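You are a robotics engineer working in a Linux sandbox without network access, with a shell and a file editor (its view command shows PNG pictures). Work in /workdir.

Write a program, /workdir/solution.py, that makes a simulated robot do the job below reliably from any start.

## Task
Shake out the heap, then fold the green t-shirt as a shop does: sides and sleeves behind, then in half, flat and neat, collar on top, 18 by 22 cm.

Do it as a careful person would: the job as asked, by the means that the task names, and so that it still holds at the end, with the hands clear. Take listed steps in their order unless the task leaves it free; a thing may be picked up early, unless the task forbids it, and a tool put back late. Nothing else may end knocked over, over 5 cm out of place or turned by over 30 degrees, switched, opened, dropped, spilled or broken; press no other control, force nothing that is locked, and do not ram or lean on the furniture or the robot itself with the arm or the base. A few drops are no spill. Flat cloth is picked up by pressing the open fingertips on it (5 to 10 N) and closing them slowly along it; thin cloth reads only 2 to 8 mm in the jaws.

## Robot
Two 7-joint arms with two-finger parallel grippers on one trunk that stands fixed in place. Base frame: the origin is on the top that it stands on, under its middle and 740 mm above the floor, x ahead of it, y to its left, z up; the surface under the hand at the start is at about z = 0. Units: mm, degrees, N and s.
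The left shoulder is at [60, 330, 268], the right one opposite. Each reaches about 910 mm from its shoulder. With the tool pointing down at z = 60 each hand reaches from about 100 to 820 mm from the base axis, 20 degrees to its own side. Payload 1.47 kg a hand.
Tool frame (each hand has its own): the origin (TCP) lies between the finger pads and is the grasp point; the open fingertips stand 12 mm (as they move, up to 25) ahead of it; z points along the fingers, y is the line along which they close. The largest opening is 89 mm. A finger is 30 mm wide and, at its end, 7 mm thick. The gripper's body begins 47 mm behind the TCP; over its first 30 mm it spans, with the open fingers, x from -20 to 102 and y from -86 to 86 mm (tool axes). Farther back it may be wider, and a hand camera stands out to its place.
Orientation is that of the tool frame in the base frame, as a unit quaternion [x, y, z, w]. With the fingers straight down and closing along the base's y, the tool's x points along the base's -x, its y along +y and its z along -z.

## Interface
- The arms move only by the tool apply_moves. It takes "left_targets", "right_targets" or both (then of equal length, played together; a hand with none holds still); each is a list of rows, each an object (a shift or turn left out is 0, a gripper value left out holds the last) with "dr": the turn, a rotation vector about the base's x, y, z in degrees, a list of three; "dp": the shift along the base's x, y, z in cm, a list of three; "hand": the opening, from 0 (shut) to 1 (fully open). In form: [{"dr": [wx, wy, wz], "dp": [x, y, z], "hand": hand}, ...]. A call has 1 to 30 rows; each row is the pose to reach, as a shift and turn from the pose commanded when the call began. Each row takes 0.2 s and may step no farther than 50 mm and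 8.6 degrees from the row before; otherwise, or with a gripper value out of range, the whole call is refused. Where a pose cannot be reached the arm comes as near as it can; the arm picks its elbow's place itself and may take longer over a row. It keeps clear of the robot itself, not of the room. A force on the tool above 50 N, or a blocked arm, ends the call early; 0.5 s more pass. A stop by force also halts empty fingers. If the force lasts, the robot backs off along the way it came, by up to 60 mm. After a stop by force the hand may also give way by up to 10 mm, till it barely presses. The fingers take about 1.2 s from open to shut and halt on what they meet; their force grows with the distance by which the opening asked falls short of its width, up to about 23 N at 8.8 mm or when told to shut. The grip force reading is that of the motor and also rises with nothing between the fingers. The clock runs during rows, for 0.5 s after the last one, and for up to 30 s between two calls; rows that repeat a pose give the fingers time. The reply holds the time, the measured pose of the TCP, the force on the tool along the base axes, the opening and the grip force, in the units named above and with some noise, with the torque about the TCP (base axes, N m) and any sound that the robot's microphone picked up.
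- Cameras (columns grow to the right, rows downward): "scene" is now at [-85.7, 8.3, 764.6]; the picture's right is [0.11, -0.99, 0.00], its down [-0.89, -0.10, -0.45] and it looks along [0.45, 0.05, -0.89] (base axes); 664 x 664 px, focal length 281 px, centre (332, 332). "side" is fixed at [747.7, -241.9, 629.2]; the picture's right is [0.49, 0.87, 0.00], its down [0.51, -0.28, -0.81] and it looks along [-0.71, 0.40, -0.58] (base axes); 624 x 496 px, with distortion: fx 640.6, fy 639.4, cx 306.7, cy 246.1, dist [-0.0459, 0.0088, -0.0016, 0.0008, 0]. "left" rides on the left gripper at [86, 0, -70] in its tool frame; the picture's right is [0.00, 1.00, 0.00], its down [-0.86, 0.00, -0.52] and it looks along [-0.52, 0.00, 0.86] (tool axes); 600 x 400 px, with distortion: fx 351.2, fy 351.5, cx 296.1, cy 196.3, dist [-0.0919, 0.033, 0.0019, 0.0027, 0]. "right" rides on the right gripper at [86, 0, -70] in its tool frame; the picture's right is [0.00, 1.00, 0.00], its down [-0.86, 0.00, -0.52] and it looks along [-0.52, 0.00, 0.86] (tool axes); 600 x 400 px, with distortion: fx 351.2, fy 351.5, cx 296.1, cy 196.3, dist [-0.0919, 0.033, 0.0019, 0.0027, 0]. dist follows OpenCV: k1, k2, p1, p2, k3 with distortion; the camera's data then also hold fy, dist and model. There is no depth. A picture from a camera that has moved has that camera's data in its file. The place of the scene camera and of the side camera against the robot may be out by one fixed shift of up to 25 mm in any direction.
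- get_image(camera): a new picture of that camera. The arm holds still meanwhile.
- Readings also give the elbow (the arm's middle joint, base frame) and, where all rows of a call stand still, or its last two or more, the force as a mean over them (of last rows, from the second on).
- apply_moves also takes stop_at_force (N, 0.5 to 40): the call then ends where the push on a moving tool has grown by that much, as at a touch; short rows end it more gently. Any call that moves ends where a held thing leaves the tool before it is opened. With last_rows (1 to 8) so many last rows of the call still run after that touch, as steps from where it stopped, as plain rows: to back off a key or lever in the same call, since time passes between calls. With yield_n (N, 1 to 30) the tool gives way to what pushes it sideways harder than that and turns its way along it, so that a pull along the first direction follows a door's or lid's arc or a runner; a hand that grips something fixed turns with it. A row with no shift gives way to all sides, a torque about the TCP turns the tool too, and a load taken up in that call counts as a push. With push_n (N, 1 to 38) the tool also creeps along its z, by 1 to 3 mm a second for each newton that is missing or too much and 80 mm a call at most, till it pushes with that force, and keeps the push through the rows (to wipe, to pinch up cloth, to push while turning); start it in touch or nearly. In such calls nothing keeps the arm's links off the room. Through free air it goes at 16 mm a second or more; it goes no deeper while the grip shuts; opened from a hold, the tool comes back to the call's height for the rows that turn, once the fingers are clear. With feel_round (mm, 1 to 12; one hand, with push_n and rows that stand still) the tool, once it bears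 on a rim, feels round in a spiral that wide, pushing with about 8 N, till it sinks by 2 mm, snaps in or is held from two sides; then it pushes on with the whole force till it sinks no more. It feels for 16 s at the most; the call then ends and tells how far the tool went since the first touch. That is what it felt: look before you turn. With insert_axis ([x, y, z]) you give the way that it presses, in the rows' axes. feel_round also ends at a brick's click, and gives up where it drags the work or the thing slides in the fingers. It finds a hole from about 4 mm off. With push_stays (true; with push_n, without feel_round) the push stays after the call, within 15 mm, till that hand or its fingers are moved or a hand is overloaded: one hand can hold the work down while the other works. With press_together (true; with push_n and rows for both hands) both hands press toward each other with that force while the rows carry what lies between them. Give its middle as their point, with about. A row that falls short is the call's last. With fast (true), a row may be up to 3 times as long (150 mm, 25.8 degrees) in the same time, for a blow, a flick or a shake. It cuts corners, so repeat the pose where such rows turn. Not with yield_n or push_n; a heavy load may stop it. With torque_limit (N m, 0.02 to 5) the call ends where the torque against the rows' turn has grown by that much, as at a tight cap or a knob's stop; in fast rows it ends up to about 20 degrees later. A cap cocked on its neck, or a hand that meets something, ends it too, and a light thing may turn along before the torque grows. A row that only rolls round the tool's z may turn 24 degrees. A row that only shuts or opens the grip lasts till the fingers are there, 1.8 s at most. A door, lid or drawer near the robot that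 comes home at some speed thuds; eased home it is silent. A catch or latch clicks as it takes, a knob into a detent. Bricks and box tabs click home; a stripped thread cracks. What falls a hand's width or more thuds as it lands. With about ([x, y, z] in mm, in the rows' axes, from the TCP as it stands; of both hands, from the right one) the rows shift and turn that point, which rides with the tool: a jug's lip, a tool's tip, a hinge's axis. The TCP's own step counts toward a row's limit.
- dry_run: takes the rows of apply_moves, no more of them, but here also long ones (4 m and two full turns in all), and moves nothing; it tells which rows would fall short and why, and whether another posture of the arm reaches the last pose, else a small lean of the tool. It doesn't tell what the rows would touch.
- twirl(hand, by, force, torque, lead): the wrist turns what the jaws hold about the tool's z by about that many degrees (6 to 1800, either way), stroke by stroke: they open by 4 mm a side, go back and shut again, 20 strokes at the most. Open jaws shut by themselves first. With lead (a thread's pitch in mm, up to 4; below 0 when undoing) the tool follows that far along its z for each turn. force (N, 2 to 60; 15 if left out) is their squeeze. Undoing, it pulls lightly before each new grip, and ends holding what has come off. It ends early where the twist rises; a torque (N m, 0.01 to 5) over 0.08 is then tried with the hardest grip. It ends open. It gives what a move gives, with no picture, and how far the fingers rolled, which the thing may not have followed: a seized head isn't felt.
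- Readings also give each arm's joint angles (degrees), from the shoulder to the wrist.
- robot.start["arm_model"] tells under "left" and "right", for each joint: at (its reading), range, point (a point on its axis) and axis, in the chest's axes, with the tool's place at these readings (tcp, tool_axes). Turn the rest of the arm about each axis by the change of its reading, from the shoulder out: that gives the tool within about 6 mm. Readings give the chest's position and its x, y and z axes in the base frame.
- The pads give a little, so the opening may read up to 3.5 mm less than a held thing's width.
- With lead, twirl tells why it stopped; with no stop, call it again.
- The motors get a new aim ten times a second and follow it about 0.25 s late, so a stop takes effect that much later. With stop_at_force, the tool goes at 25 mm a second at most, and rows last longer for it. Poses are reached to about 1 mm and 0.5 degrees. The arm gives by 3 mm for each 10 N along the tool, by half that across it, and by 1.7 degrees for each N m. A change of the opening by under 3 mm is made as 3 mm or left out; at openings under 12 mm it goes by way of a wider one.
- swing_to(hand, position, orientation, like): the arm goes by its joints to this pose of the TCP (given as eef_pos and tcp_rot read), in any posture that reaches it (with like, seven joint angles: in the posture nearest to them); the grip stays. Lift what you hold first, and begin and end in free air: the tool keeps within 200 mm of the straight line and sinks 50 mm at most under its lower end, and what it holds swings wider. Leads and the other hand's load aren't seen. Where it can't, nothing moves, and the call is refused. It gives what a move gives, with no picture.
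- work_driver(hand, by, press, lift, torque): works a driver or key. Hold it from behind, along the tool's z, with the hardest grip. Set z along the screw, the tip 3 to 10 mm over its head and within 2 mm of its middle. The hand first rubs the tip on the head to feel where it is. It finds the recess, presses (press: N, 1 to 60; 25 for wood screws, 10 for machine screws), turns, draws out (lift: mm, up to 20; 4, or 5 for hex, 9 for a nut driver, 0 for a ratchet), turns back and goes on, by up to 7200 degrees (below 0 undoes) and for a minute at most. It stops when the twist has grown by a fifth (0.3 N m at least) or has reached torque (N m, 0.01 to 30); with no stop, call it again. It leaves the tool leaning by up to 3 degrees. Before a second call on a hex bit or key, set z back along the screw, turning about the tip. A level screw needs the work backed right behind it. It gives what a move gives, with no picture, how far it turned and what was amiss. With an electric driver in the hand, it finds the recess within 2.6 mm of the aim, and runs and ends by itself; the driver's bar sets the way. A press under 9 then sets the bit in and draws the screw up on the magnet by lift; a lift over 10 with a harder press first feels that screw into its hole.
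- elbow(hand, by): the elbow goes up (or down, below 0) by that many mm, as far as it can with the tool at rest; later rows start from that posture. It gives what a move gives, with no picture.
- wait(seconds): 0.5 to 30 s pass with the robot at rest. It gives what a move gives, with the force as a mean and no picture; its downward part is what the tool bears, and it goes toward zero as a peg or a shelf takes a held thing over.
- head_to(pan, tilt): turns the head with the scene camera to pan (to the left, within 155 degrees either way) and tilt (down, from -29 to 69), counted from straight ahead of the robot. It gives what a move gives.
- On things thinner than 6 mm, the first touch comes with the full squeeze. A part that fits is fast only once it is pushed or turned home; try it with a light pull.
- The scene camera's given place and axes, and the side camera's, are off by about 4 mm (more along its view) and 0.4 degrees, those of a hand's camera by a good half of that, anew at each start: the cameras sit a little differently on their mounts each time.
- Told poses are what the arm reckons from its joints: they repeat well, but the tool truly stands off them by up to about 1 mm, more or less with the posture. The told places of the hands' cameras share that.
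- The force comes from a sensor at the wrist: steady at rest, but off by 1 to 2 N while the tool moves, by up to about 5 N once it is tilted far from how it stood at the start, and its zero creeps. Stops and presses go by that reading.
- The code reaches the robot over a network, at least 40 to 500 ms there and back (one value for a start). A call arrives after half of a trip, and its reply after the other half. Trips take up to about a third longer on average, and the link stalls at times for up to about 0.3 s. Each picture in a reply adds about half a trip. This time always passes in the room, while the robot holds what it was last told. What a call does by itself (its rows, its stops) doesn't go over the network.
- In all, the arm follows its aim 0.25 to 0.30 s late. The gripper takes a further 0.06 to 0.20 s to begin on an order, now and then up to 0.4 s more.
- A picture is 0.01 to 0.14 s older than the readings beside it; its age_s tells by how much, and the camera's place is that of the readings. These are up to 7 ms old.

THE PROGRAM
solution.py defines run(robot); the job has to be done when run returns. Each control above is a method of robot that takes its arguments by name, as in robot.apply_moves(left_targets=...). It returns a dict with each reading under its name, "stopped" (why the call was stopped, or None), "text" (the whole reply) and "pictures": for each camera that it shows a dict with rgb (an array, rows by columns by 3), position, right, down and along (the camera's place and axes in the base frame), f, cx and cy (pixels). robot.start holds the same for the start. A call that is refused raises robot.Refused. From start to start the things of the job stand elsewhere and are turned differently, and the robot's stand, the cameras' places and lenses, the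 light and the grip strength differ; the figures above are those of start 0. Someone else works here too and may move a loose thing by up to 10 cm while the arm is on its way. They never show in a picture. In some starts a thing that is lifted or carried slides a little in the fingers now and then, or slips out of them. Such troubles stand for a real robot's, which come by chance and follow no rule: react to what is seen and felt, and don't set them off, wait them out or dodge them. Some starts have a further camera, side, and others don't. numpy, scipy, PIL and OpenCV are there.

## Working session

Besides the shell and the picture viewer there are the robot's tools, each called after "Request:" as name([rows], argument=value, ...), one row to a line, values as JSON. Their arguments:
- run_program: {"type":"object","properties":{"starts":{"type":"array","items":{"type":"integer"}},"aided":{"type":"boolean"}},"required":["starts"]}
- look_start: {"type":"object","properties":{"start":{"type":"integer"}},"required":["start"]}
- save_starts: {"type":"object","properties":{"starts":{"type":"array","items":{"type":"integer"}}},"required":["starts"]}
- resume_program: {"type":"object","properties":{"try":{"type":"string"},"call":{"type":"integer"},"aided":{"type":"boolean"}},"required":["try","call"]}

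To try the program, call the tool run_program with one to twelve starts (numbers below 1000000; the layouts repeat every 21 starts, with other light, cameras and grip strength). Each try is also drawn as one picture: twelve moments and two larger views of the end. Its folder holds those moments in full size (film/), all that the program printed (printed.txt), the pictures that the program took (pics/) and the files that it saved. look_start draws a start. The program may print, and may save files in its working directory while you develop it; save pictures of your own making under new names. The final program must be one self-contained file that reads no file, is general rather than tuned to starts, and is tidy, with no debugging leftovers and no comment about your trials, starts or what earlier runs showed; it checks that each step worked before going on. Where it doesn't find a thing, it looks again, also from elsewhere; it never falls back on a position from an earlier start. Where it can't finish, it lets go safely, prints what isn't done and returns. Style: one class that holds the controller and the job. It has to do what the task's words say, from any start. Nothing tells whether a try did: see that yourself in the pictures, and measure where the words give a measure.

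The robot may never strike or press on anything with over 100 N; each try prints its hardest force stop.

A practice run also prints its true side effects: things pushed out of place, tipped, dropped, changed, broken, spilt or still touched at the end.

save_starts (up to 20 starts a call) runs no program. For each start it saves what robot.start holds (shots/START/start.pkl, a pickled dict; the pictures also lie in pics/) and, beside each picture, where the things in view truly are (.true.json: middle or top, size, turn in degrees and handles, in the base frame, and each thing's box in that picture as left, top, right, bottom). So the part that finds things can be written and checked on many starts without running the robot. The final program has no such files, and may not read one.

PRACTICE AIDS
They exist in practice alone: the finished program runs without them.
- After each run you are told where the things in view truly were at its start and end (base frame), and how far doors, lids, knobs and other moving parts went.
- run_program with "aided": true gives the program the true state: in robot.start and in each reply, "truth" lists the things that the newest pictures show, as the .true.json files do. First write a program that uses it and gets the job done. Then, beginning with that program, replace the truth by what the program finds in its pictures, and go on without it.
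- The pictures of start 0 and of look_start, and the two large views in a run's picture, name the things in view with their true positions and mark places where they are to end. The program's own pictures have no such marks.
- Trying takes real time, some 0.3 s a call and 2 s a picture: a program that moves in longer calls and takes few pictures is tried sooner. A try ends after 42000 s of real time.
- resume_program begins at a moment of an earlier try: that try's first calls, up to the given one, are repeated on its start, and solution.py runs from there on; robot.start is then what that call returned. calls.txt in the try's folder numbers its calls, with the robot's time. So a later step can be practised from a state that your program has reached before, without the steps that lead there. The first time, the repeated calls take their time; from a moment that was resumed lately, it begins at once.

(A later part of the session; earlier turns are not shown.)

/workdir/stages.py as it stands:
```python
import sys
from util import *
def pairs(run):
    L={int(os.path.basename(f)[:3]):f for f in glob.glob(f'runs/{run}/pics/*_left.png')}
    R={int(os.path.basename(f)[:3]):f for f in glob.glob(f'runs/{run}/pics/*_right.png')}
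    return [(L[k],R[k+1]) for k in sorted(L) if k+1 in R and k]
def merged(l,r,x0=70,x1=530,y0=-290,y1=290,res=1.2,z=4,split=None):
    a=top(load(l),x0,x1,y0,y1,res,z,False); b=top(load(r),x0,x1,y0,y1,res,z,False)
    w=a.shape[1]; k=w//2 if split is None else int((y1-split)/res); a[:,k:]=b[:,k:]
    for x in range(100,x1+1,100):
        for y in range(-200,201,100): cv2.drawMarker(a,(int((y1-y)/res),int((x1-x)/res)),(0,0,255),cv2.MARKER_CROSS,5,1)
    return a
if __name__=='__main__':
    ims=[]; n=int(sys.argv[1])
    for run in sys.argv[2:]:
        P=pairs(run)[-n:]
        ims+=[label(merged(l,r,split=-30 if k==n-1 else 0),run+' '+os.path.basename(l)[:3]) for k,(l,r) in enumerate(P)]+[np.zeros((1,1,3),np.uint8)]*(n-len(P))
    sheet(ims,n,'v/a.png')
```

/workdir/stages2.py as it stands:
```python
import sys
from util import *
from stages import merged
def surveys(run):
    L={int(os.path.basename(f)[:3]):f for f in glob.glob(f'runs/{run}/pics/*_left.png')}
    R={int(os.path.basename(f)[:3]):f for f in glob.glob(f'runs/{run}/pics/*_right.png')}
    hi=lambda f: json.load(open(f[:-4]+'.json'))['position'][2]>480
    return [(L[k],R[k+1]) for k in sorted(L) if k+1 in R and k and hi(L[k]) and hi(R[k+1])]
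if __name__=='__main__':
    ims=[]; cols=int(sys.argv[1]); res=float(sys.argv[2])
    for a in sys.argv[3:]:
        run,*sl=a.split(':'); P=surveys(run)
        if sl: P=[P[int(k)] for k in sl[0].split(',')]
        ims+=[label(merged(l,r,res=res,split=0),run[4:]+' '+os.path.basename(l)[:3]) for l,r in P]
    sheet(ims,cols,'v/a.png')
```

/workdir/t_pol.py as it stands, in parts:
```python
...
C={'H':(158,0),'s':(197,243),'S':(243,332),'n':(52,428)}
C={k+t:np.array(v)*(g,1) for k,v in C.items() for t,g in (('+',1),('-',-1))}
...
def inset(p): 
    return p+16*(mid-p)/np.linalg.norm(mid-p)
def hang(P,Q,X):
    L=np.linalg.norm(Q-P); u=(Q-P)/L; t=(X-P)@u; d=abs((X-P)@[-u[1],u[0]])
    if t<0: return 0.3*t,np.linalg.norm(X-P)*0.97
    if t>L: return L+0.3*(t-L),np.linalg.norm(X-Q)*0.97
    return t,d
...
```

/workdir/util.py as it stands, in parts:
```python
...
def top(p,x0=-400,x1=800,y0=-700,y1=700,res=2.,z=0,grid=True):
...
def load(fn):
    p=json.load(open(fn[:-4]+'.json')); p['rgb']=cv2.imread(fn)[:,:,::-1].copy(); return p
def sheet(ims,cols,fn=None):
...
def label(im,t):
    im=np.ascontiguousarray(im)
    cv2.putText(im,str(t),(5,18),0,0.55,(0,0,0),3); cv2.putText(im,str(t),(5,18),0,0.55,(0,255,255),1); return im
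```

```bash
cd /workdir; for r in 123 124 125; do echo == $r; cat runs/012_start$r/printed.txt; grep -n "truth" runs/012_start$r/log.txt | tail -2; done; python stages2.py 4 1.0 012_start123:-3,-2,-1 012_start124:-3,-2,-1 012_start125:-3,-2,-1; ls runs/012_start124; cat util.py
```

```text
== 123
flat? [390. 218.] [0.991 0.132] 3.5 83 0.0
one side? [257. 198.] [0.99  0.141] 3.1 -100 -0.011 3
one side? [257. 198.] [0.99  0.141] 3.1 -100 -0.011 3
strip? [176. 443.] 0.93
folded? [185. 214.] 0.92 13344.0
folded ok True
table end 501.0
Traceback (most recent call last):
  File "solution.py", line 959, in run
    f.run()
    ~~~~~^^
  File "solution.py", line 872, in run
    if worked():
       ~~~~~~^^
  File "solution.py", line 944, in lies_folded
    self.travel([{"left": p}]); self.move([{"left": changed(p, z=7.)}, {"left": changed(p, z=7.)}, {"left": p}], speed=30.)
                                ~~~~~~~~~^^^^^^^^^^^^^^^^^^^^^^^^^^^^^^^^^^^^^^^^^^^^^^^^^^^^^^^^^^^^^^^^^^^^^^^^^^^^^^^^^^
  File "solution.py", line 253, in move
    raise Trouble("the arms have too little room for a move")
<run_path>.Trouble: the arms have too little room for a move
152:   truth left [[241, 208, 18], [286, 209, 13], [363, 119, 16], [324, 115, 19]] [277.0, 197.0, 12.0] 0.25 43.0 [[188, 203], [218, -4], [381, 15], [356, 226]]
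165:   truth side [[243, 208, 18], [287, 209, 12], [365, 119, 17], [326, 114, 17]] [279.0, 194.0, 11.0] 0.26 39.0 [[190, 204], [222, -10], [382, 12], [359, 223]]
== 124
Trouble in shaking out: a move was refused: it found no way there; nothing moved.
flat? [392. 199.] [ 1.    -0.027] 2.1 51 0.0
one side? [297. 201.] [ 0.999 -0.042] 2.0 -90 0.042 6
one side? [297. 201.] [ 0.999 -0.042] 2.0 -90 0.042 6
one side? [241. 201.] [ 1.    -0.026] 2.5 -87 0.026 6
strip? [182. 435.] 0.93
folded? [188. 210.] 0.93 12072.0
folded ok False
folded? [185. 217.] 0.95 11820.0
The shirt is folded.
table end 503.0
177:   truth side [[281, 210, 17], [338, 202, 15], [308, 49, 5], [267, 106, 9]] [327.0, 194.0, 12.0] 0.27 42.0 [[230, 7], [403, 7], [413, 211], [231, 217]]
178:   truth side [[281, 210, 17], [338, 202, 15], [308, 49, 5], [267, 106, 9]] [327.0, 194.0, 12.0] 0.27 42.0 [[230, 7], [403, 7], [413, 211], [231, 217]]
== 125
flat? [396. 207.] [ 0.999 -0.04 ] 5.5 88 0.0
one side? [303. 219.] [ 1.   -0.01] 3.0 -101 -0.009 5
one side? [303. 219.] [ 1.   -0.01] 3.0 -101 -0.009 5
one side? [244. 218.] [ 1.    -0.019] 4.0 -102 0.019 8
strip? [186. 439.] 0.93
folded? [199. 220.] 0.91 11348.0
folded ok True
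folded? [197. 225.] 0.92 11356.0
The shirt is folded.
table end 505.0
185:   truth side [[286, 214, 15], [325, 228, 10], [307, 61, 7], [353, 114, 13]] [326.0, 215.0, 11.0] 0.28 36.0 [[409, 24], [402, 243], [229, 230], [240, 9]]
186:   truth side [[286, 214, 15], [325, 228, 10], [307, 61, 7], [353, 114, 13]] [326.0, 215.0, 11.0] 0.28 36.0 [[409, 24], [402, 243], [229, 230], [240, 9]]
calls.txt
film
film.png
log.txt
pics
printed.txt
solution.py
import numpy as np, cv2, json, pickle, glob, os
def project(p,P):
    P=np.asarray(P,float); d=P-np.asarray(p['position'])
    x=d@np.asarray(p['right']); y=d@np.asarray(p['down']); z=d@np.asarray(p['along'])
    ok=z>1; z=np.where(ok,z,1)
    x=x/z;y=y/z
    if p.get('dist') is not None:
        k1,k2,p1,p2,k3=p['dist']; r2=x*x+y*y; ok=ok&(r2<1.8)
        s=1+k1*r2+k2*r2*r2+k3*r2**3
        x,y=x*s+2*p1*x*y+p2*(r2+2*x*x), y*s+p1*(r2+2*y*y)+2*p2*x*y
    u=p['f']*x+p['cx']; v=p.get('fy',p['f'])*y+p['cy']
    return np.stack([np.where(ok,u,-1),np.where(ok,v,-1)],-1)
def top(p,x0=-400,x1=800,y0=-700,y1=700,res=2.,z=0,grid=True):
    xs=np.arange(x1,x0,-res); ys=np.arange(y1,y0,-res)
    X,Y=np.meshgrid(xs,ys,indexing='ij')
    uv=project(p,np.stack([X,Y,np.full_like(X,z)],-1)).astype(np.float32)
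    im=cv2.remap(np.ascontiguousarray(p['rgb'][:,:,::-1]),uv[...,0],uv[...,1],cv2.INTER_CUBIC)
    if grid:
        for x in range(int(np.ceil(x0/100))*100,int(x1)+1,100):
            for y in range(int(np.ceil(y0/100))*100,int(y1)+1,100):
                cv2.drawMarker(im,(int((y1-y)/res),int((x1-x)/res)),(0,0,255) if (x==0 or y==0) else (0,255,255),cv2.MARKER_CROSS,5,1)
    return im
def load(fn):
    p=json.load(open(fn[:-4]+'.json')); p['rgb']=cv2.imread(fn)[:,:,::-1].copy(); return p
def sheet(ims,cols,fn=None):
    h=max(i.shape[0] for i in ims); w=max(i.shape[1] for i in ims)
    rows=(len(ims)+cols-1)//cols
    S=np.zeros((rows*h,cols*w,3),np.uint8)
    for k,i in enumerate(ims):
        if i.ndim==2: i=cv2.cvtColor(i,cv2.COLOR_GRAY2BGR)
        S[k//cols*h:k//cols*h+i.shape[0],k%cols*w:k%cols*w+i.shape[1]]=i
    if fn: cv2.imwrite(fn,S)
    return S
def label(im,t):
    im=np.ascontiguousarray(im)
    cv2.putText(im,str(t),(5,18),0,0.55,(0,0,0),3); cv2.putText(im,str(t),(5,18),0,0.55,(0,255,255),1); return im
```

```bash
cd /workdir; awk '{print $1,$2,$6}' runs/012_start124/log.txt | grep -E "apply|swing" | awk '{printf "%s:%s ", $1, $3} END {print ""}' | fold -w 200
```

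```text
get_ready:4.4 get_ready:8.8 withdraw:11.5 step_aside:14.6 pinch:16.6 pinch:18.7 close:24.7 trail_from_one:27.1 shake:30.6 trail_from_one:35.4 withdraw:37.7 prepare:40.3 pinch:43.2 pinch:45.1 close:47.
2 prepare:48.4 release:52.7 prepare:54.1 withdraw:56.4 step_aside:59.6 prepare:61.0 pinch:64.0 pinch:66.0 close:72.0 trail_from_one:75.8 shake:79.3 trail_from_one:84.3 withdraw:86.6 pinch:90.0 pinch:9
1.6 close:94.3 stretch:96.5 stretch:100.3 stretch:101.3 shake:104.5 prepare:106.3 trail_from_both:109.0 trail_from_both:112.2 release:114.7 withdraw:117.6 release:121.4 withdraw:123.5 prepare:125.8 pi
nch:128.7 pinch:131.2 close:133.8 take_hem:136.5 take_hem:137.5 shake:140.8 lay_out:142.1 lay_out:147.4 lay_out:152.2 release:154.4 prepare:155.7 lay_out:158.0 withdraw:160.8 pinch:165.1 pinch:167.6 c
lose:169.7 fold_side:171.3 fold_side:175.1 release:178.7 withdraw:181.6 prepare:184.0 prepare:186.2 pinch:189.4 pinch:191.9 close:194.0 draw_in:195.5 release:197.9 withdraw:201.1 pinch:205.8 pinch:208
.2 close:210.2 fold_side:212.8 fold_side:217.2 release:220.8 withdraw:223.0 prepare:225.5 fold_in_half:228.3 fold_in_half:229.5 pinch:232.9 pinch:236.3 close:242.3 pinch:244.4 pinch:246.4 close:249.1 
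fold_in_half:253.3 fold_in_half:256.8 release:260.6 fold_in_half:262.9 withdraw:267.0 lies_folded:270.8 lies_folded:272.6 lies_folded:274.5 lies_folded:275.8 lies_folded:277.8 lies_folded:278.8 lies_f
olded:280.6 lies_folded:281.6 lies_folded:283.4 lies_folded:284.7 lies_folded:286.5 lies_folded:287.7 lies_folded:289.8 withdraw:292.7 
```

View /workdir/v/a.png

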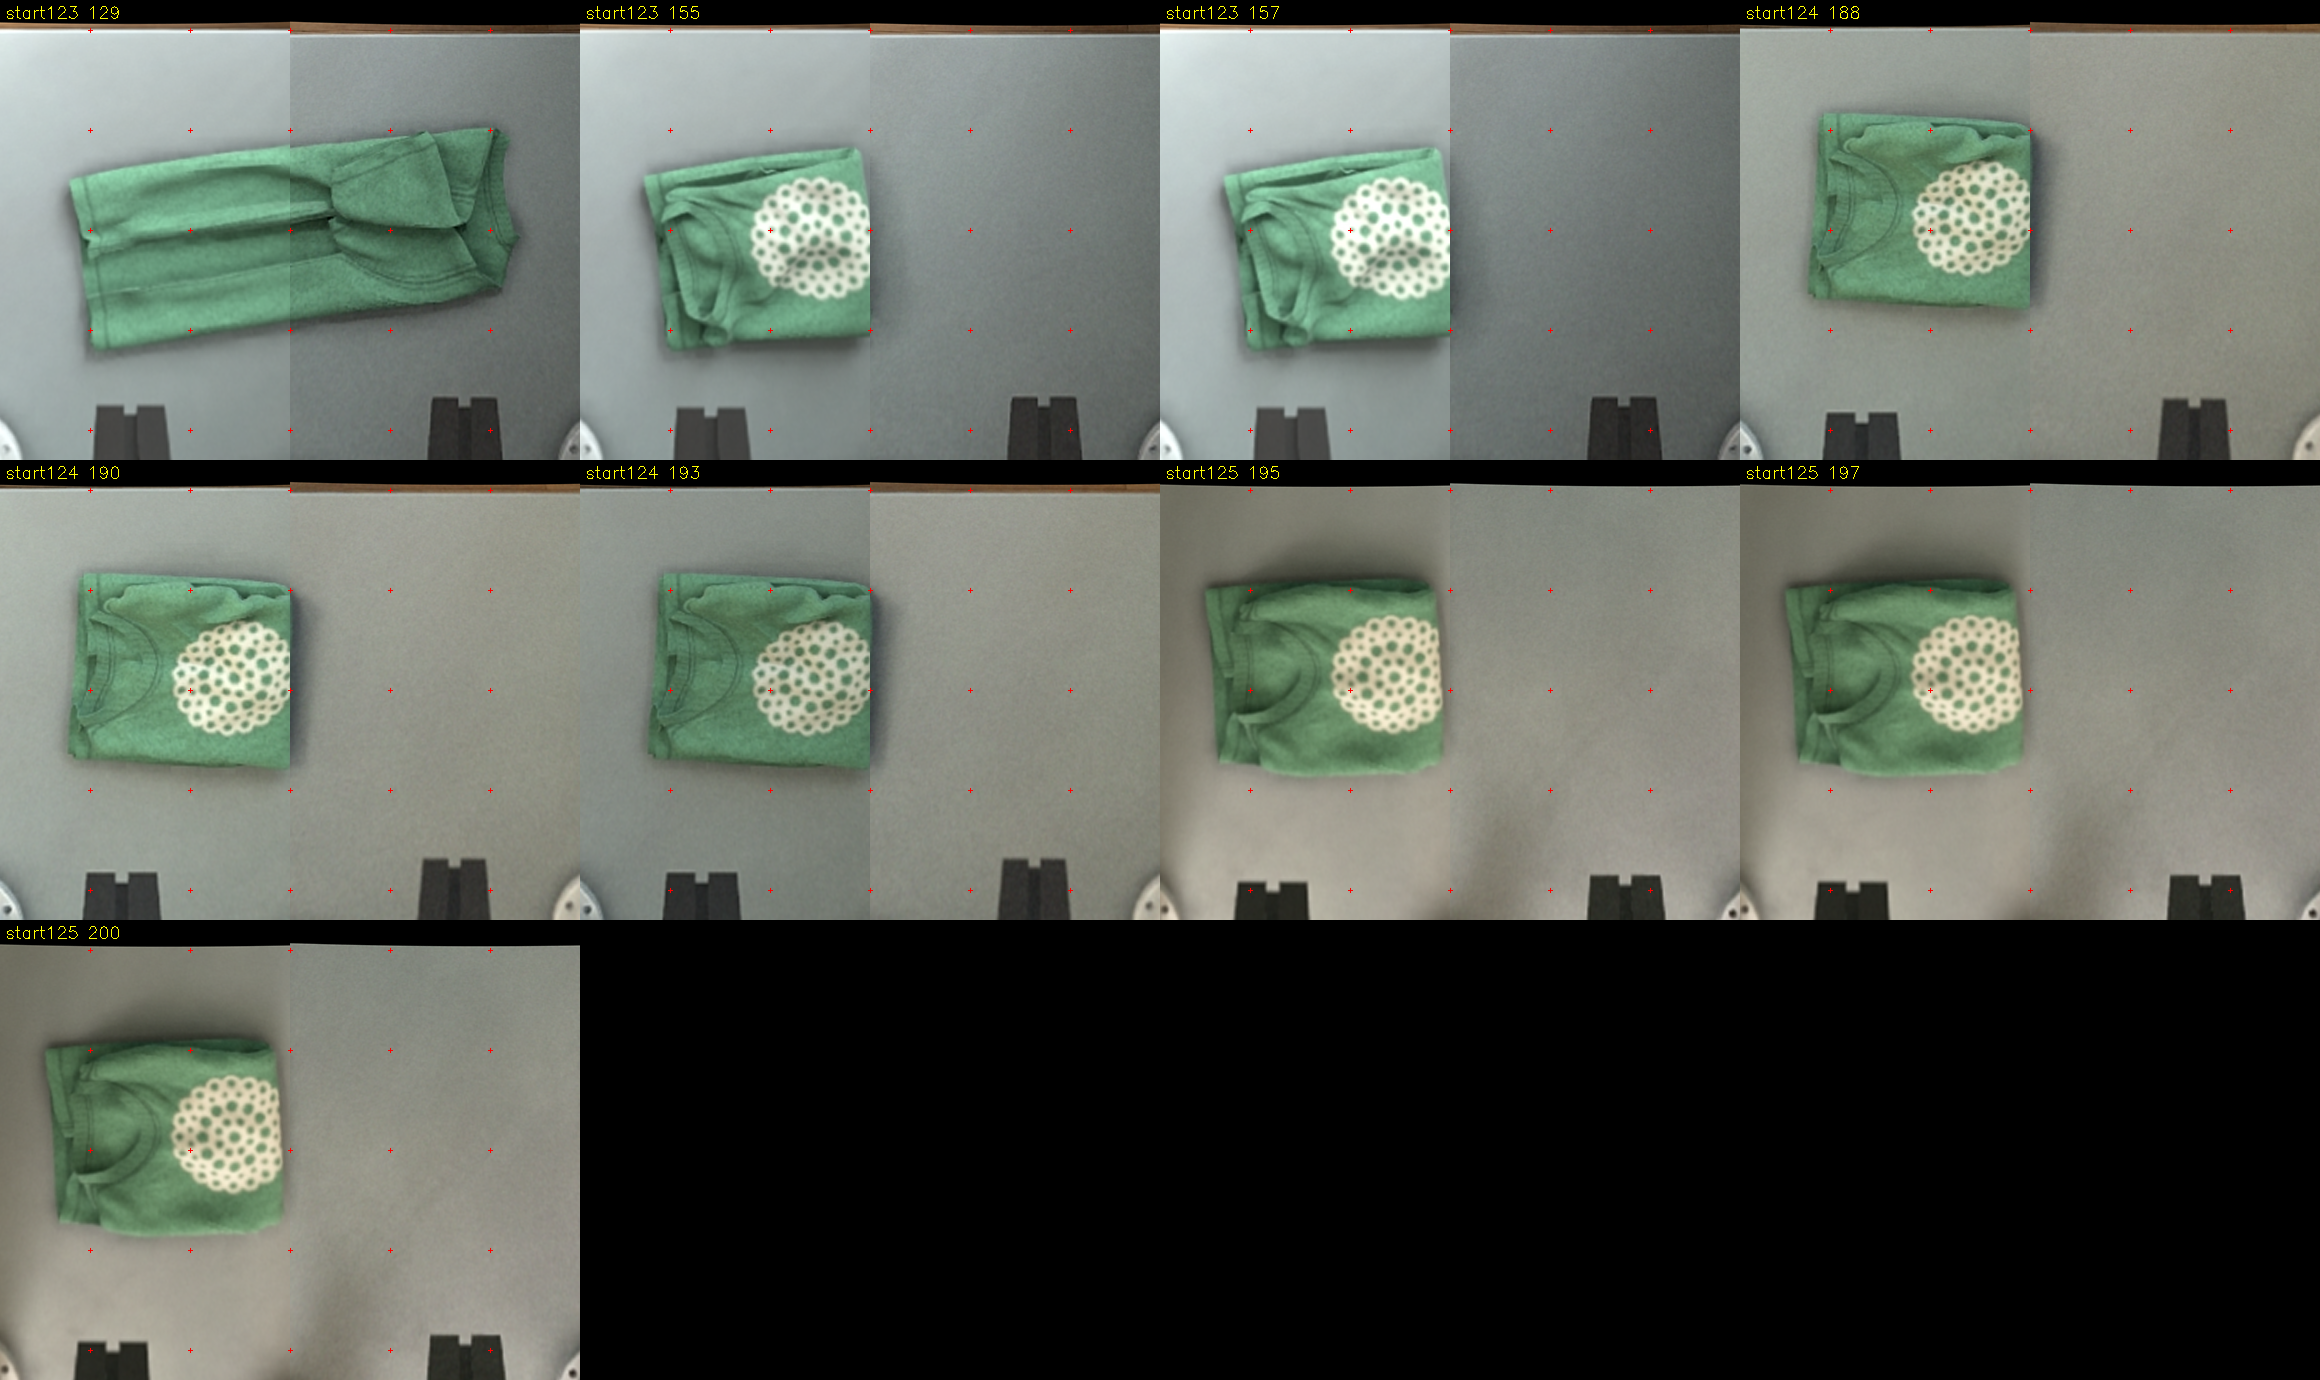

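View /workdir/runs/012_start124/film.png

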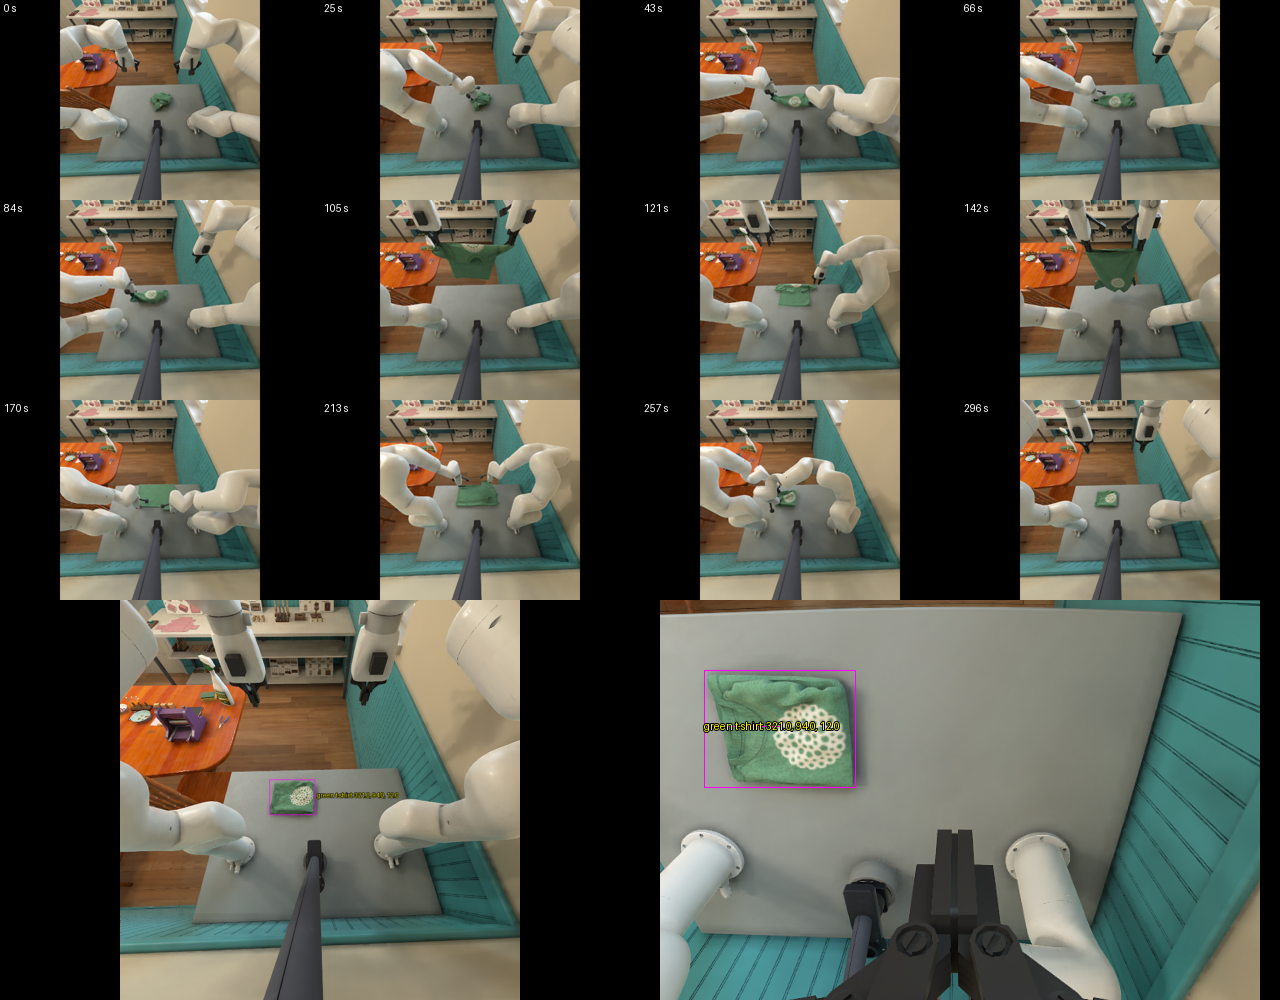

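```bash
cd /workdir; cp main.py main_012.py; cp dev.py dev_012.py; time python t_pol.py; for r in 009_start106 009_start107 009_start109 009_start110 009_start112 009_start115 012_start120 012_start121 012_start122 012_start123 012_start124 012_start125; do echo == $r; grep -E "held|PUT|   hem \(" runs/$r/log.txt | cut -c1-90 | sed 's/array.*//' | tr -s ' ' | tr '\n' ';' | sed "s/held//g; s/'left'/L/g; s/'right'/R/g; s/set()/-/g" | fold -w 220; echo; done
```

```text
fifo 0 4.27 [  0 361 412 334 110  59  67  16  39  34   6  19   8   3  32] [('rH- H-H+ H+n- n-H- H-S+ S+S-', 26), ('rH- H-H+ H+n+ n+S- S-H+ H+S+ S+S-', 23)]
fifo 0.15 3.71 [  0 421 472 290  82 140  10  24  32  11   2   6   6   1   3] [('rH+ H+H- H-n+ n+H+ H+S- S-S+', 65), ('rH- H-H+ H+n- n-H- H-S+ S+S-', 50)]
fifo 0.3 3.55 [  0 488 446 190 151 153  27  20  17   8] [('rH- H-H+ H+n- n-H- H-S+ S+S-', 39), ('rH+ H+H- H-n+ n+H+ H+S- S-S+', 36)]
fifo 0.5 3.55 [  0 507 379 109 298 201   6] [('rS- S-H+ H+n+ n+H- H-S+ S+S-', 79), ('rS+ S+H- H-n- n-H+ H+S- S-S+', 67)]
near>400,k<1 0 4.23 [  0 351 259 503 151  62  43  29  19  22  11  13   9   4  24] [('rH- H-H+ H+n- n-H- n-H+ H+H- H-n-', 10), ('rH+ H+H- H-n- n-S+ S+H- S+S-', 9)]
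near>400,k<1 0.15 3.68 [  0 407 303 556  87  53  41  17   9   9   9   0   0   5   4] [('rH+ H+H- H-n+ n+H+ H+S- S-S+', 14), ('rH- H-H+ H+n- n-H- H-S+ S+S-', 13)]
near>400,k<1 0.3 3.46 [  0 467 373 463  53  61  52  17   3   7   1   1   0   1   1] [('rH- H-n- n-H+ n-H- H-S+ S+S-', 14), ('rS+ rH+ H+n+ n+H- n+H+ H+S- S-S+', 10)]
near>400,k<1 0.5 3.37 [  0 479 421 389  88  69  24  16  10   3   0   0   0   1] [('rH- H-n- n-H+ n-H- H-S+ S+S-', 19), ('rH+ H+n+ n+H- n+H+ H+S- S-S+', 16)]
== 009_start106
  {L: {2}, R: {3}} low 1 span 461; hem (; hem (;  {L: {1}, R: {0}} low 2 span 282;  {L: {0, 1}, R: -} low 3 span 391;  {L: {0, 1}, R: {3}} low 2 span 338;  {L: {2}, R: {3}} low 0 span 464; hem (; hem (;  {L: {1}, R: {0}}
 low 3 span 282;  {L: {1}, R: -} low 0 span 451;  {L: {0}, R: -} low 2 span 369;  {L: {0}, R: {2}} low 3 span 464;  {L: {0}, R: {3}} low 2 span 296;  {L: {2}, R: {3}} low 0 span 412; hem (; hem (;  {L: {1}, R: {0}} low 2
 span 282;
== 009_start107
  {L: -, R: {1}} low 3 span 351;  {L: {3}, R: {1}} low 2 span 456;  {L: {3}, R: -} low 1 span 283;  {L: {1}, R: -} low 0 span 356;  {L: {1}, R: {0}} low 3 span 286;  {L: {3}, R: {0}} low 2 span 365; hem (; hem (;  {L: {2
}, R: {1}} low 3 span 282;
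== 009_start109
  {L: {2}, R: {3}} low 1 span 436; hem (; hem (;  {L: {1}, R: {0}} low 2 span 282;
== 009_start110
  {L: {1, 2}, R: {3}} low 0 span 444;  {L: {0}, R: {3}} low 2 span 325;  {L: {0}, R: {2}} low 3 span 464;  {L: {3}, R: {2}} low 1 span 464; hem (; hem (;  {L: {0}, R: {1}} low 2 span 282;
== 009_start112
  {L: {2}, R: {0}} low 3 span 464;  {L: {2}, R: {3}} low 0 span 464; hem (; hem (;  {L: {1}, R: {0}} low 2 span 282;  {L: {1}, R: -} low 0 span 453;  {L: {0}, R: -} low 1 span 429;  {L: {1}, R: -} low 0 span 452;  {L: {1
}, R: {2}} low 3 span 343;  {L: {3}, R: {2}} low 0 span 385; hem (; hem (;  {L: {3}, R: -} low 0 span 374; hem (; hem (;
== 009_start115
  {L: {1, 2}, R: {3}} low 0 span 414;  {L: {1, 2}, R: {0}} low 3 span 277; hem (; hem (;  {L: {2}, R: {3}} low 0 span 282;
== 012_start120
  {L: {1}, R: {3}} low 2 span 426;  {L: {1}, R: -} low 3 span 366;  {L: {0}, R: -} low 1 span 464;  {L: {0}, R: {2}} low 1 span 464;  {L: {1}, R: {2}} low 3 span 357;  {L: {1}, R: {3}} low 2 span 436;  {L: {2}, R: {3}} l
ow 1 span 444; hem (; PUT DOWN None;  {L: {2}, R: {3}} low 0 span 461; hem (; PUT DOWN None;  {L: {2}, R: {3}} low 0 span 438; hem (; PUT DOWN None; hem (; hem (;take_hem apply real 26 t 397.2 stopped in row 3 (right han
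d): the  thing left th; PUT DOWN stopped in row 3 (right hand): the  thing left the tool; the commanded pos;
== 012_start121
  {L: {1, 2}, R: {3}} low 0 span 413;  {L: {1, 2}, R: {0}} low 3 span 276;  {L: {3}, R: {0}} low 2 span 214;  {L: {3}, R: -} low 0 span 366; hem (; PUT DOWN None; hem (; hem (;  {L: {0}, R: {1, 2}} low 3 span 282;  {L: {
1}, R: {3}} low 2 span 464;  {L: {1}, R: -} low 3 span 419;  {L: {0}, R: -} low 1 span 459;  {L: {0}, R: {2}} low 1 span 464;  {L: {1}, R: {2}} low 3 span 335;
== 012_start122
 PUT DOWN the right hand holds no cloth;  {L: {3}, R: -} low 2 span 351;  {L: -, R: -} low 2 span 284;  {L: -, R: -} low 3 span 405;  {L: {3}, R: -} low 1 span 349;  {L: {3}, R: {1}} low 2 span 454;  {L: -, R: {1}} low 3
 span 336;  {L: -, R: {3}} low 1 span 239; hem (; PUT DOWN None; hem (; hem (;  {L: {1}, R: {0}} low 2 span 282;  {L: -, R: {0}} low 1 span 458;  {L: -, R: {1, 3}} low 0 span 347;
== 012_start123
  {L: -, R: {0}} low 1 span 377;  {L: {2}, R: {0}} low 3 span 464;  {L: {2}, R: {3}} low 0 span 454; hem (; PUT DOWN None; hem (; hem (;  {L: {1}, R: {0}} low 2 span 282;
== 012_start124
 PUT DOWN a move was refused: it found no way there; nothing moved;  {L: {2}, R: {3}} low 0 span 404; hem (; PUT DOWN None; hem (; hem (;  {L: {1}, R: {0}} low 2 span 282;
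== 012_start125
  {L: -, R: -} low 3 span 309;  {L: {3}, R: -} low 2 span 420;  {L: {3}, R: {2}} low 0 span 464; hem (; PUT DOWN None; hem (; hem (;  {L: {0}, R: {1}} low 3 span 282;
real	0m4.357s
user	0m4.315s
sys	0m0.042s
```

```bash
cd /workdir; cat > t_pol2.py <<'E'
import numpy as np, collections, cv2
exec(open('t_pol.py').read().split('def run')[0])
def run(rng,noise,rule,wide,hh):
    while True:
        P=rng.uniform((-243,0),(243,428))
        if cv2.pointPolygonTest(W.astype(np.float32),tuple(P),False)>0: break
    k=max(C,key=lambda k:np.linalg.norm(C[k]-P)+rng.normal()*noise)
    hold=[('r',P),(k,inset(C[k]))]; path=[]; kept=0
    for n in range(1,15):
        a,b=hold; L=np.linalg.norm(a[1]-b[1]); path.append(a[0]+b[0])
        if a[0][0] in 'sS' and b[0][0] in 'sS' and a[0][1]!=b[0][1]: return n,path
        if hh and a[0][0]==b[0][0]=='H': return n,path
        h={k:hang(a[1],b[1],X) for k,X in C.items()}
        k=max(h,key=lambda k:h[k][1]+rng.normal()*noise); t=h[k][0]+rng.normal()*noise; d=h[k][1]+rng.normal()*15
        rel=rule(t,L,d,kept); w=wide(L,d)
        k=max(h,key=lambda k:h[k][1]+w*abs(h[k][0]-(L if rel==0 else 0))+rng.normal()*noise)
        kept=kept+1 if rel==1 else 0
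        hold=[hold[1-rel],(k,inset(C[k]))]
    return 15,path
rules={'fifo':lambda t,L,d,k:0,'near400':lambda t,L,d,k:int(t>L/2) if L>400 and k<1 else 0,'near450':lambda t,L,d,k:int(t>L/2) if L>455 and k<1 else 0}
wides={'0':lambda L,d:0,'hh1':lambda L,d:1.5*(L<310 and d>360),'narrow1':lambda L,d:1.*(L<310)}
for noise in (15,30):
 for rn,r in rules.items():
  for wn,w in wides.items():
   for hh in (0,1):
    if hh and wn!='0': continue
    rng=np.random.default_rng(0); R=[run(rng,noise,r,w,hh) for _ in range(1500)]; n=np.array([x[0] for x in R])
    print(noise,rn,wn,hh,n.mean().round(2),(n>6).mean().round(3),collections.Counter(' '.join(x[1][:7]) for x in R if x[0]>6).most_common(1))
E
python t_pol2.py
```

```text
15 fifo 0 0 4.15 0.138 [('rH- H-H+ H+n+ n+S- S-H+ H+S+ S+S-', 34)]
15 fifo 0 1 2.9 0.001 [('rS+ S+H+ H+S- S-n+ n+H+ H+S- S-S+', 1)]
15 fifo hh1 0 3.3 0.002 [('rS+ S+H+ H+S- S-n+ n+H- H-H+ H+S-', 1)]
15 fifo narrow1 0 3.34 0.014 [('rH- H-H+ H+n- n-H- H-H+ H+S- S-S+', 10)]
15 near400 0 0 4.08 0.099 [('rH+ H+H- H-n+ n+H+ n+S- S-H+ S-S+', 10)]
15 near400 0 1 3.24 0.005 [('rS- rH- H-n- n-H+ n-H- H-S+ S+S-', 1)]
15 near400 hh1 0 3.54 0.017 [('rS+ S+n- n-H+ n-H- H-H+ H+S- S-S+', 7)]
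15 near400 narrow1 0 3.51 0.018 [('rS+ S+n- n-H+ n-H- H-H+ H+S- S-S+', 4)]
15 near450 0 0 3.9 0.073 [('rH+ H+H- H-n+ n+H+ H+H- H-n+ n+H+', 13)]
15 near450 0 1 2.96 0.001 [('rH+ rS+ S+H- S+n- n-H- H-S+ S+S-', 1)]
15 near450 hh1 0 3.34 0.005 [('rS+ S+H+ H+S- S-n+ n+H- H-H+ H+S-', 2)]
15 near450 narrow1 0 3.33 0.011 [('rH+ H+H- H-n+ n+H+ H+H- H-S+ S+S-', 3)]
30 fifo 0 0 4.7 0.206 [('rH+ H+H- H-n- n-S+ S+H- H-S- S-S+', 24)]
30 fifo 0 1 3.22 0.023 [('rS+ S+H+ H+S- S-n+ n+H+ H+S- S-S+', 6)]
30 fifo hh1 0 3.78 0.064 [('rS- S-H- H-S+ S+n- n-H+ H+H- H-S+', 12)]
30 fifo narrow1 0 3.93 0.09 [('rH- H-H+ H+n- n-H- H-H+ H+S- S-S+', 9)]
30 near400 0 0 4.78 0.188 [('rS+ S+H+ H+S- S-n+ n+H+ n+S- S-H+', 7)]
30 near400 0 1 3.63 0.058 [('rS+ S+H+ H+S- S-n+ n+H+ n+S- S-H+', 5)]
30 near400 hh1 0 4.21 0.109 [('rS+ S+H+ H+S- S-n+ n+H- n+H+ H+H-', 8)]
30 near400 narrow1 0 4.24 0.117 [('rS+ S+n- n-H+ n-H- H-H+ H+S- S-S+', 8)]
30 near450 0 0 4.53 0.163 [('rH+ H+H- H-n- n-H+ H+H- H-n+ n+H+', 11)]
30 near450 0 1 3.3 0.031 [('rS+ S+H+ H+S- S-n+ n+H+ H+S- S-S+', 8)]
30 near450 hh1 0 3.87 0.077 [('rH+ H+H- H-S+ S+n- n-H+ H+H- H-S+', 14)]
30 near450 narrow1 0 3.97 0.101 [('rH+ H+H- H-n+ n+H+ H+H- H-S+ S+S-', 8)]
```

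```bash
cd /workdir; python - <<'E'
from stages2 import *
for r in ('012_start123','012_start124','012_start125'):
    print(r,[os.path.basename(a)[:3] for a,b in surveys(r)])
E
python stages2.py 3 0.9 012_start123:-6,-5,-3 012_start124:-8,-7,-4 012_start125:-8,-7,-4
```

```text
012_start123 ['005', '075', '097', '114', '129', '155', '157']
012_start124 ['005', '032', '070', '093', '109', '123', '138', '166', '168', '188', '190', '193']
012_start125 ['005', '078', '099', '118', '130', '146', '171', '173', '195', '197', '200']
```

```bash
cd /workdir; python stages2.py 3 0.9 012_start123:2,3,4 012_start124:3,5,6 012_start125:2,4,5
```

```text
(no output)
```

View /workdir/v/a.png

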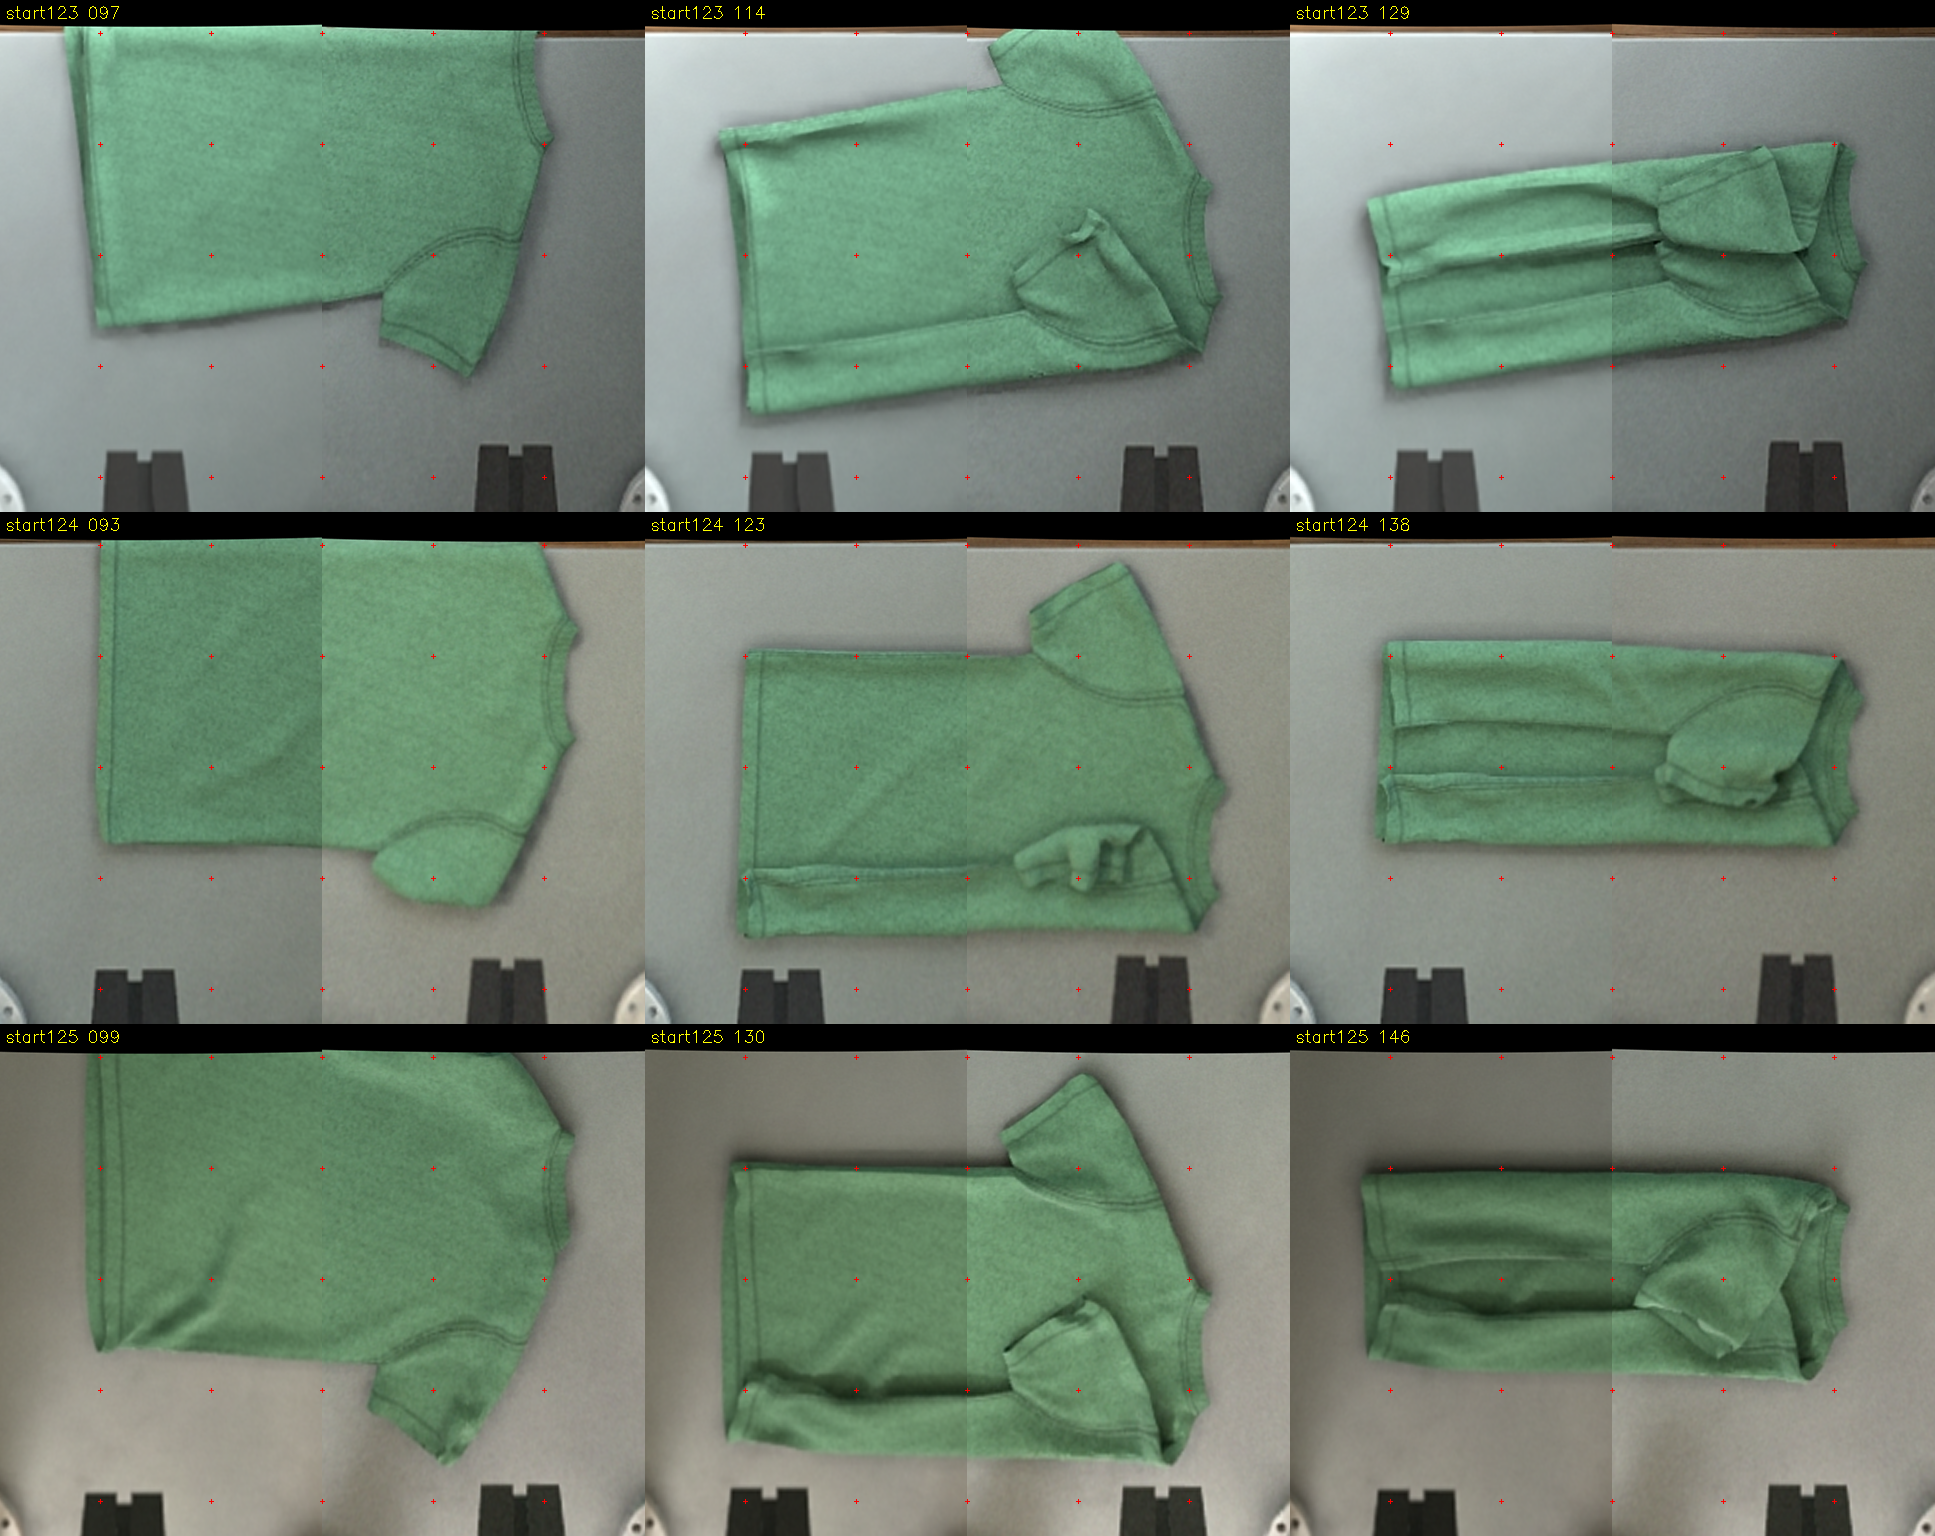

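```bash
cd /workdir; grep -H "table end" runs/*/printed.txt | sed 's/runs.//; s/.printed.txt:table end//' | awk '{split($1,a,"start"); print a[2]%21, $2}' | sort -n | uniq | tr '\n' ';'; echo; ls shots | tr '\n' ' '; python - <<'E'
import pickle,numpy as np,glob
import solution as S
from util import *
ims=[]
for n in range(21):
    s=pickle.load(open(f'shots/{n}/start.pkl','rb'))
    ims.append(label(top(s['pictures']['scene'],100,700,-600,600,4.),n))
sheet(ims,6,'v/a.png')
E
```

```text
0 503.0;1 459.0;2 507.0;3 459.0;4 459.0;5 457.0;7 501.0;9 507.0;10 501.0;12 501.0;14 507.0;15 457.0;15 459.0;16 501.0;17 499.0;18 501.0;19 503.0;20 505.0;
0 1 10 1000 1001 11 12 13 14 15 16 17 18 19 2 20 21 22 23 3 4 42 44 5 54321 6 7 8 9 
```

View /workdir/v/a.png

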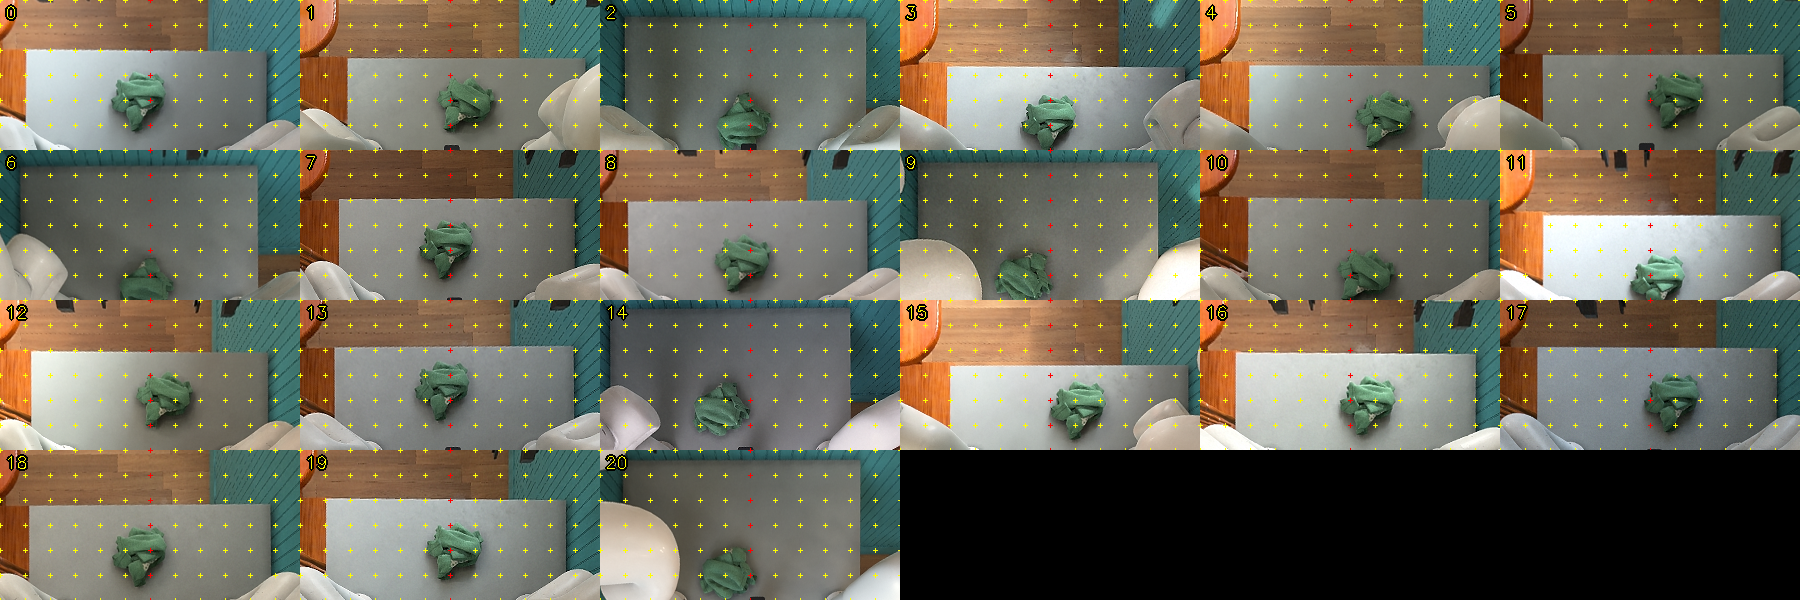

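```bash
cd /workdir; grep -H "table end" runs/*/printed.txt | sed 's/runs.//; s/.printed.txt:table end//' | tr '\n' ';'; python - <<'E'
from util import *
ims=[]
for r in ('012_start120','009_start109','009_start106','009_start110','008_start3'):
    fs=sorted(glob.glob(f'runs/{r}/pics/*.png'))
    sc=[f for f in fs if f.endswith('scene.png')][0]; l=[f for f in fs if f.endswith('left.png')][1]
    ims+=[label(top(load(f),250,600,-400,400,2.),r+os.path.basename(f)) for f in (sc,l)]
sheet(ims,4,'v/a.png')
E
```

```text
008_start0 503.0;008_start12 501.0;008_start14 507.0;008_start15 457.0;008_start3 459.0;008_start9 507.0;009_start106 459.0;009_start107 507.0;009_start109 459.0;009_start110 457.0;009_start112 501.0;009_start115 501.0;012_start120 459.0;012_start121 501.0;012_start122 499.0;012_start123 501.0;012_start124 503.0;012_start125 505.0;
```

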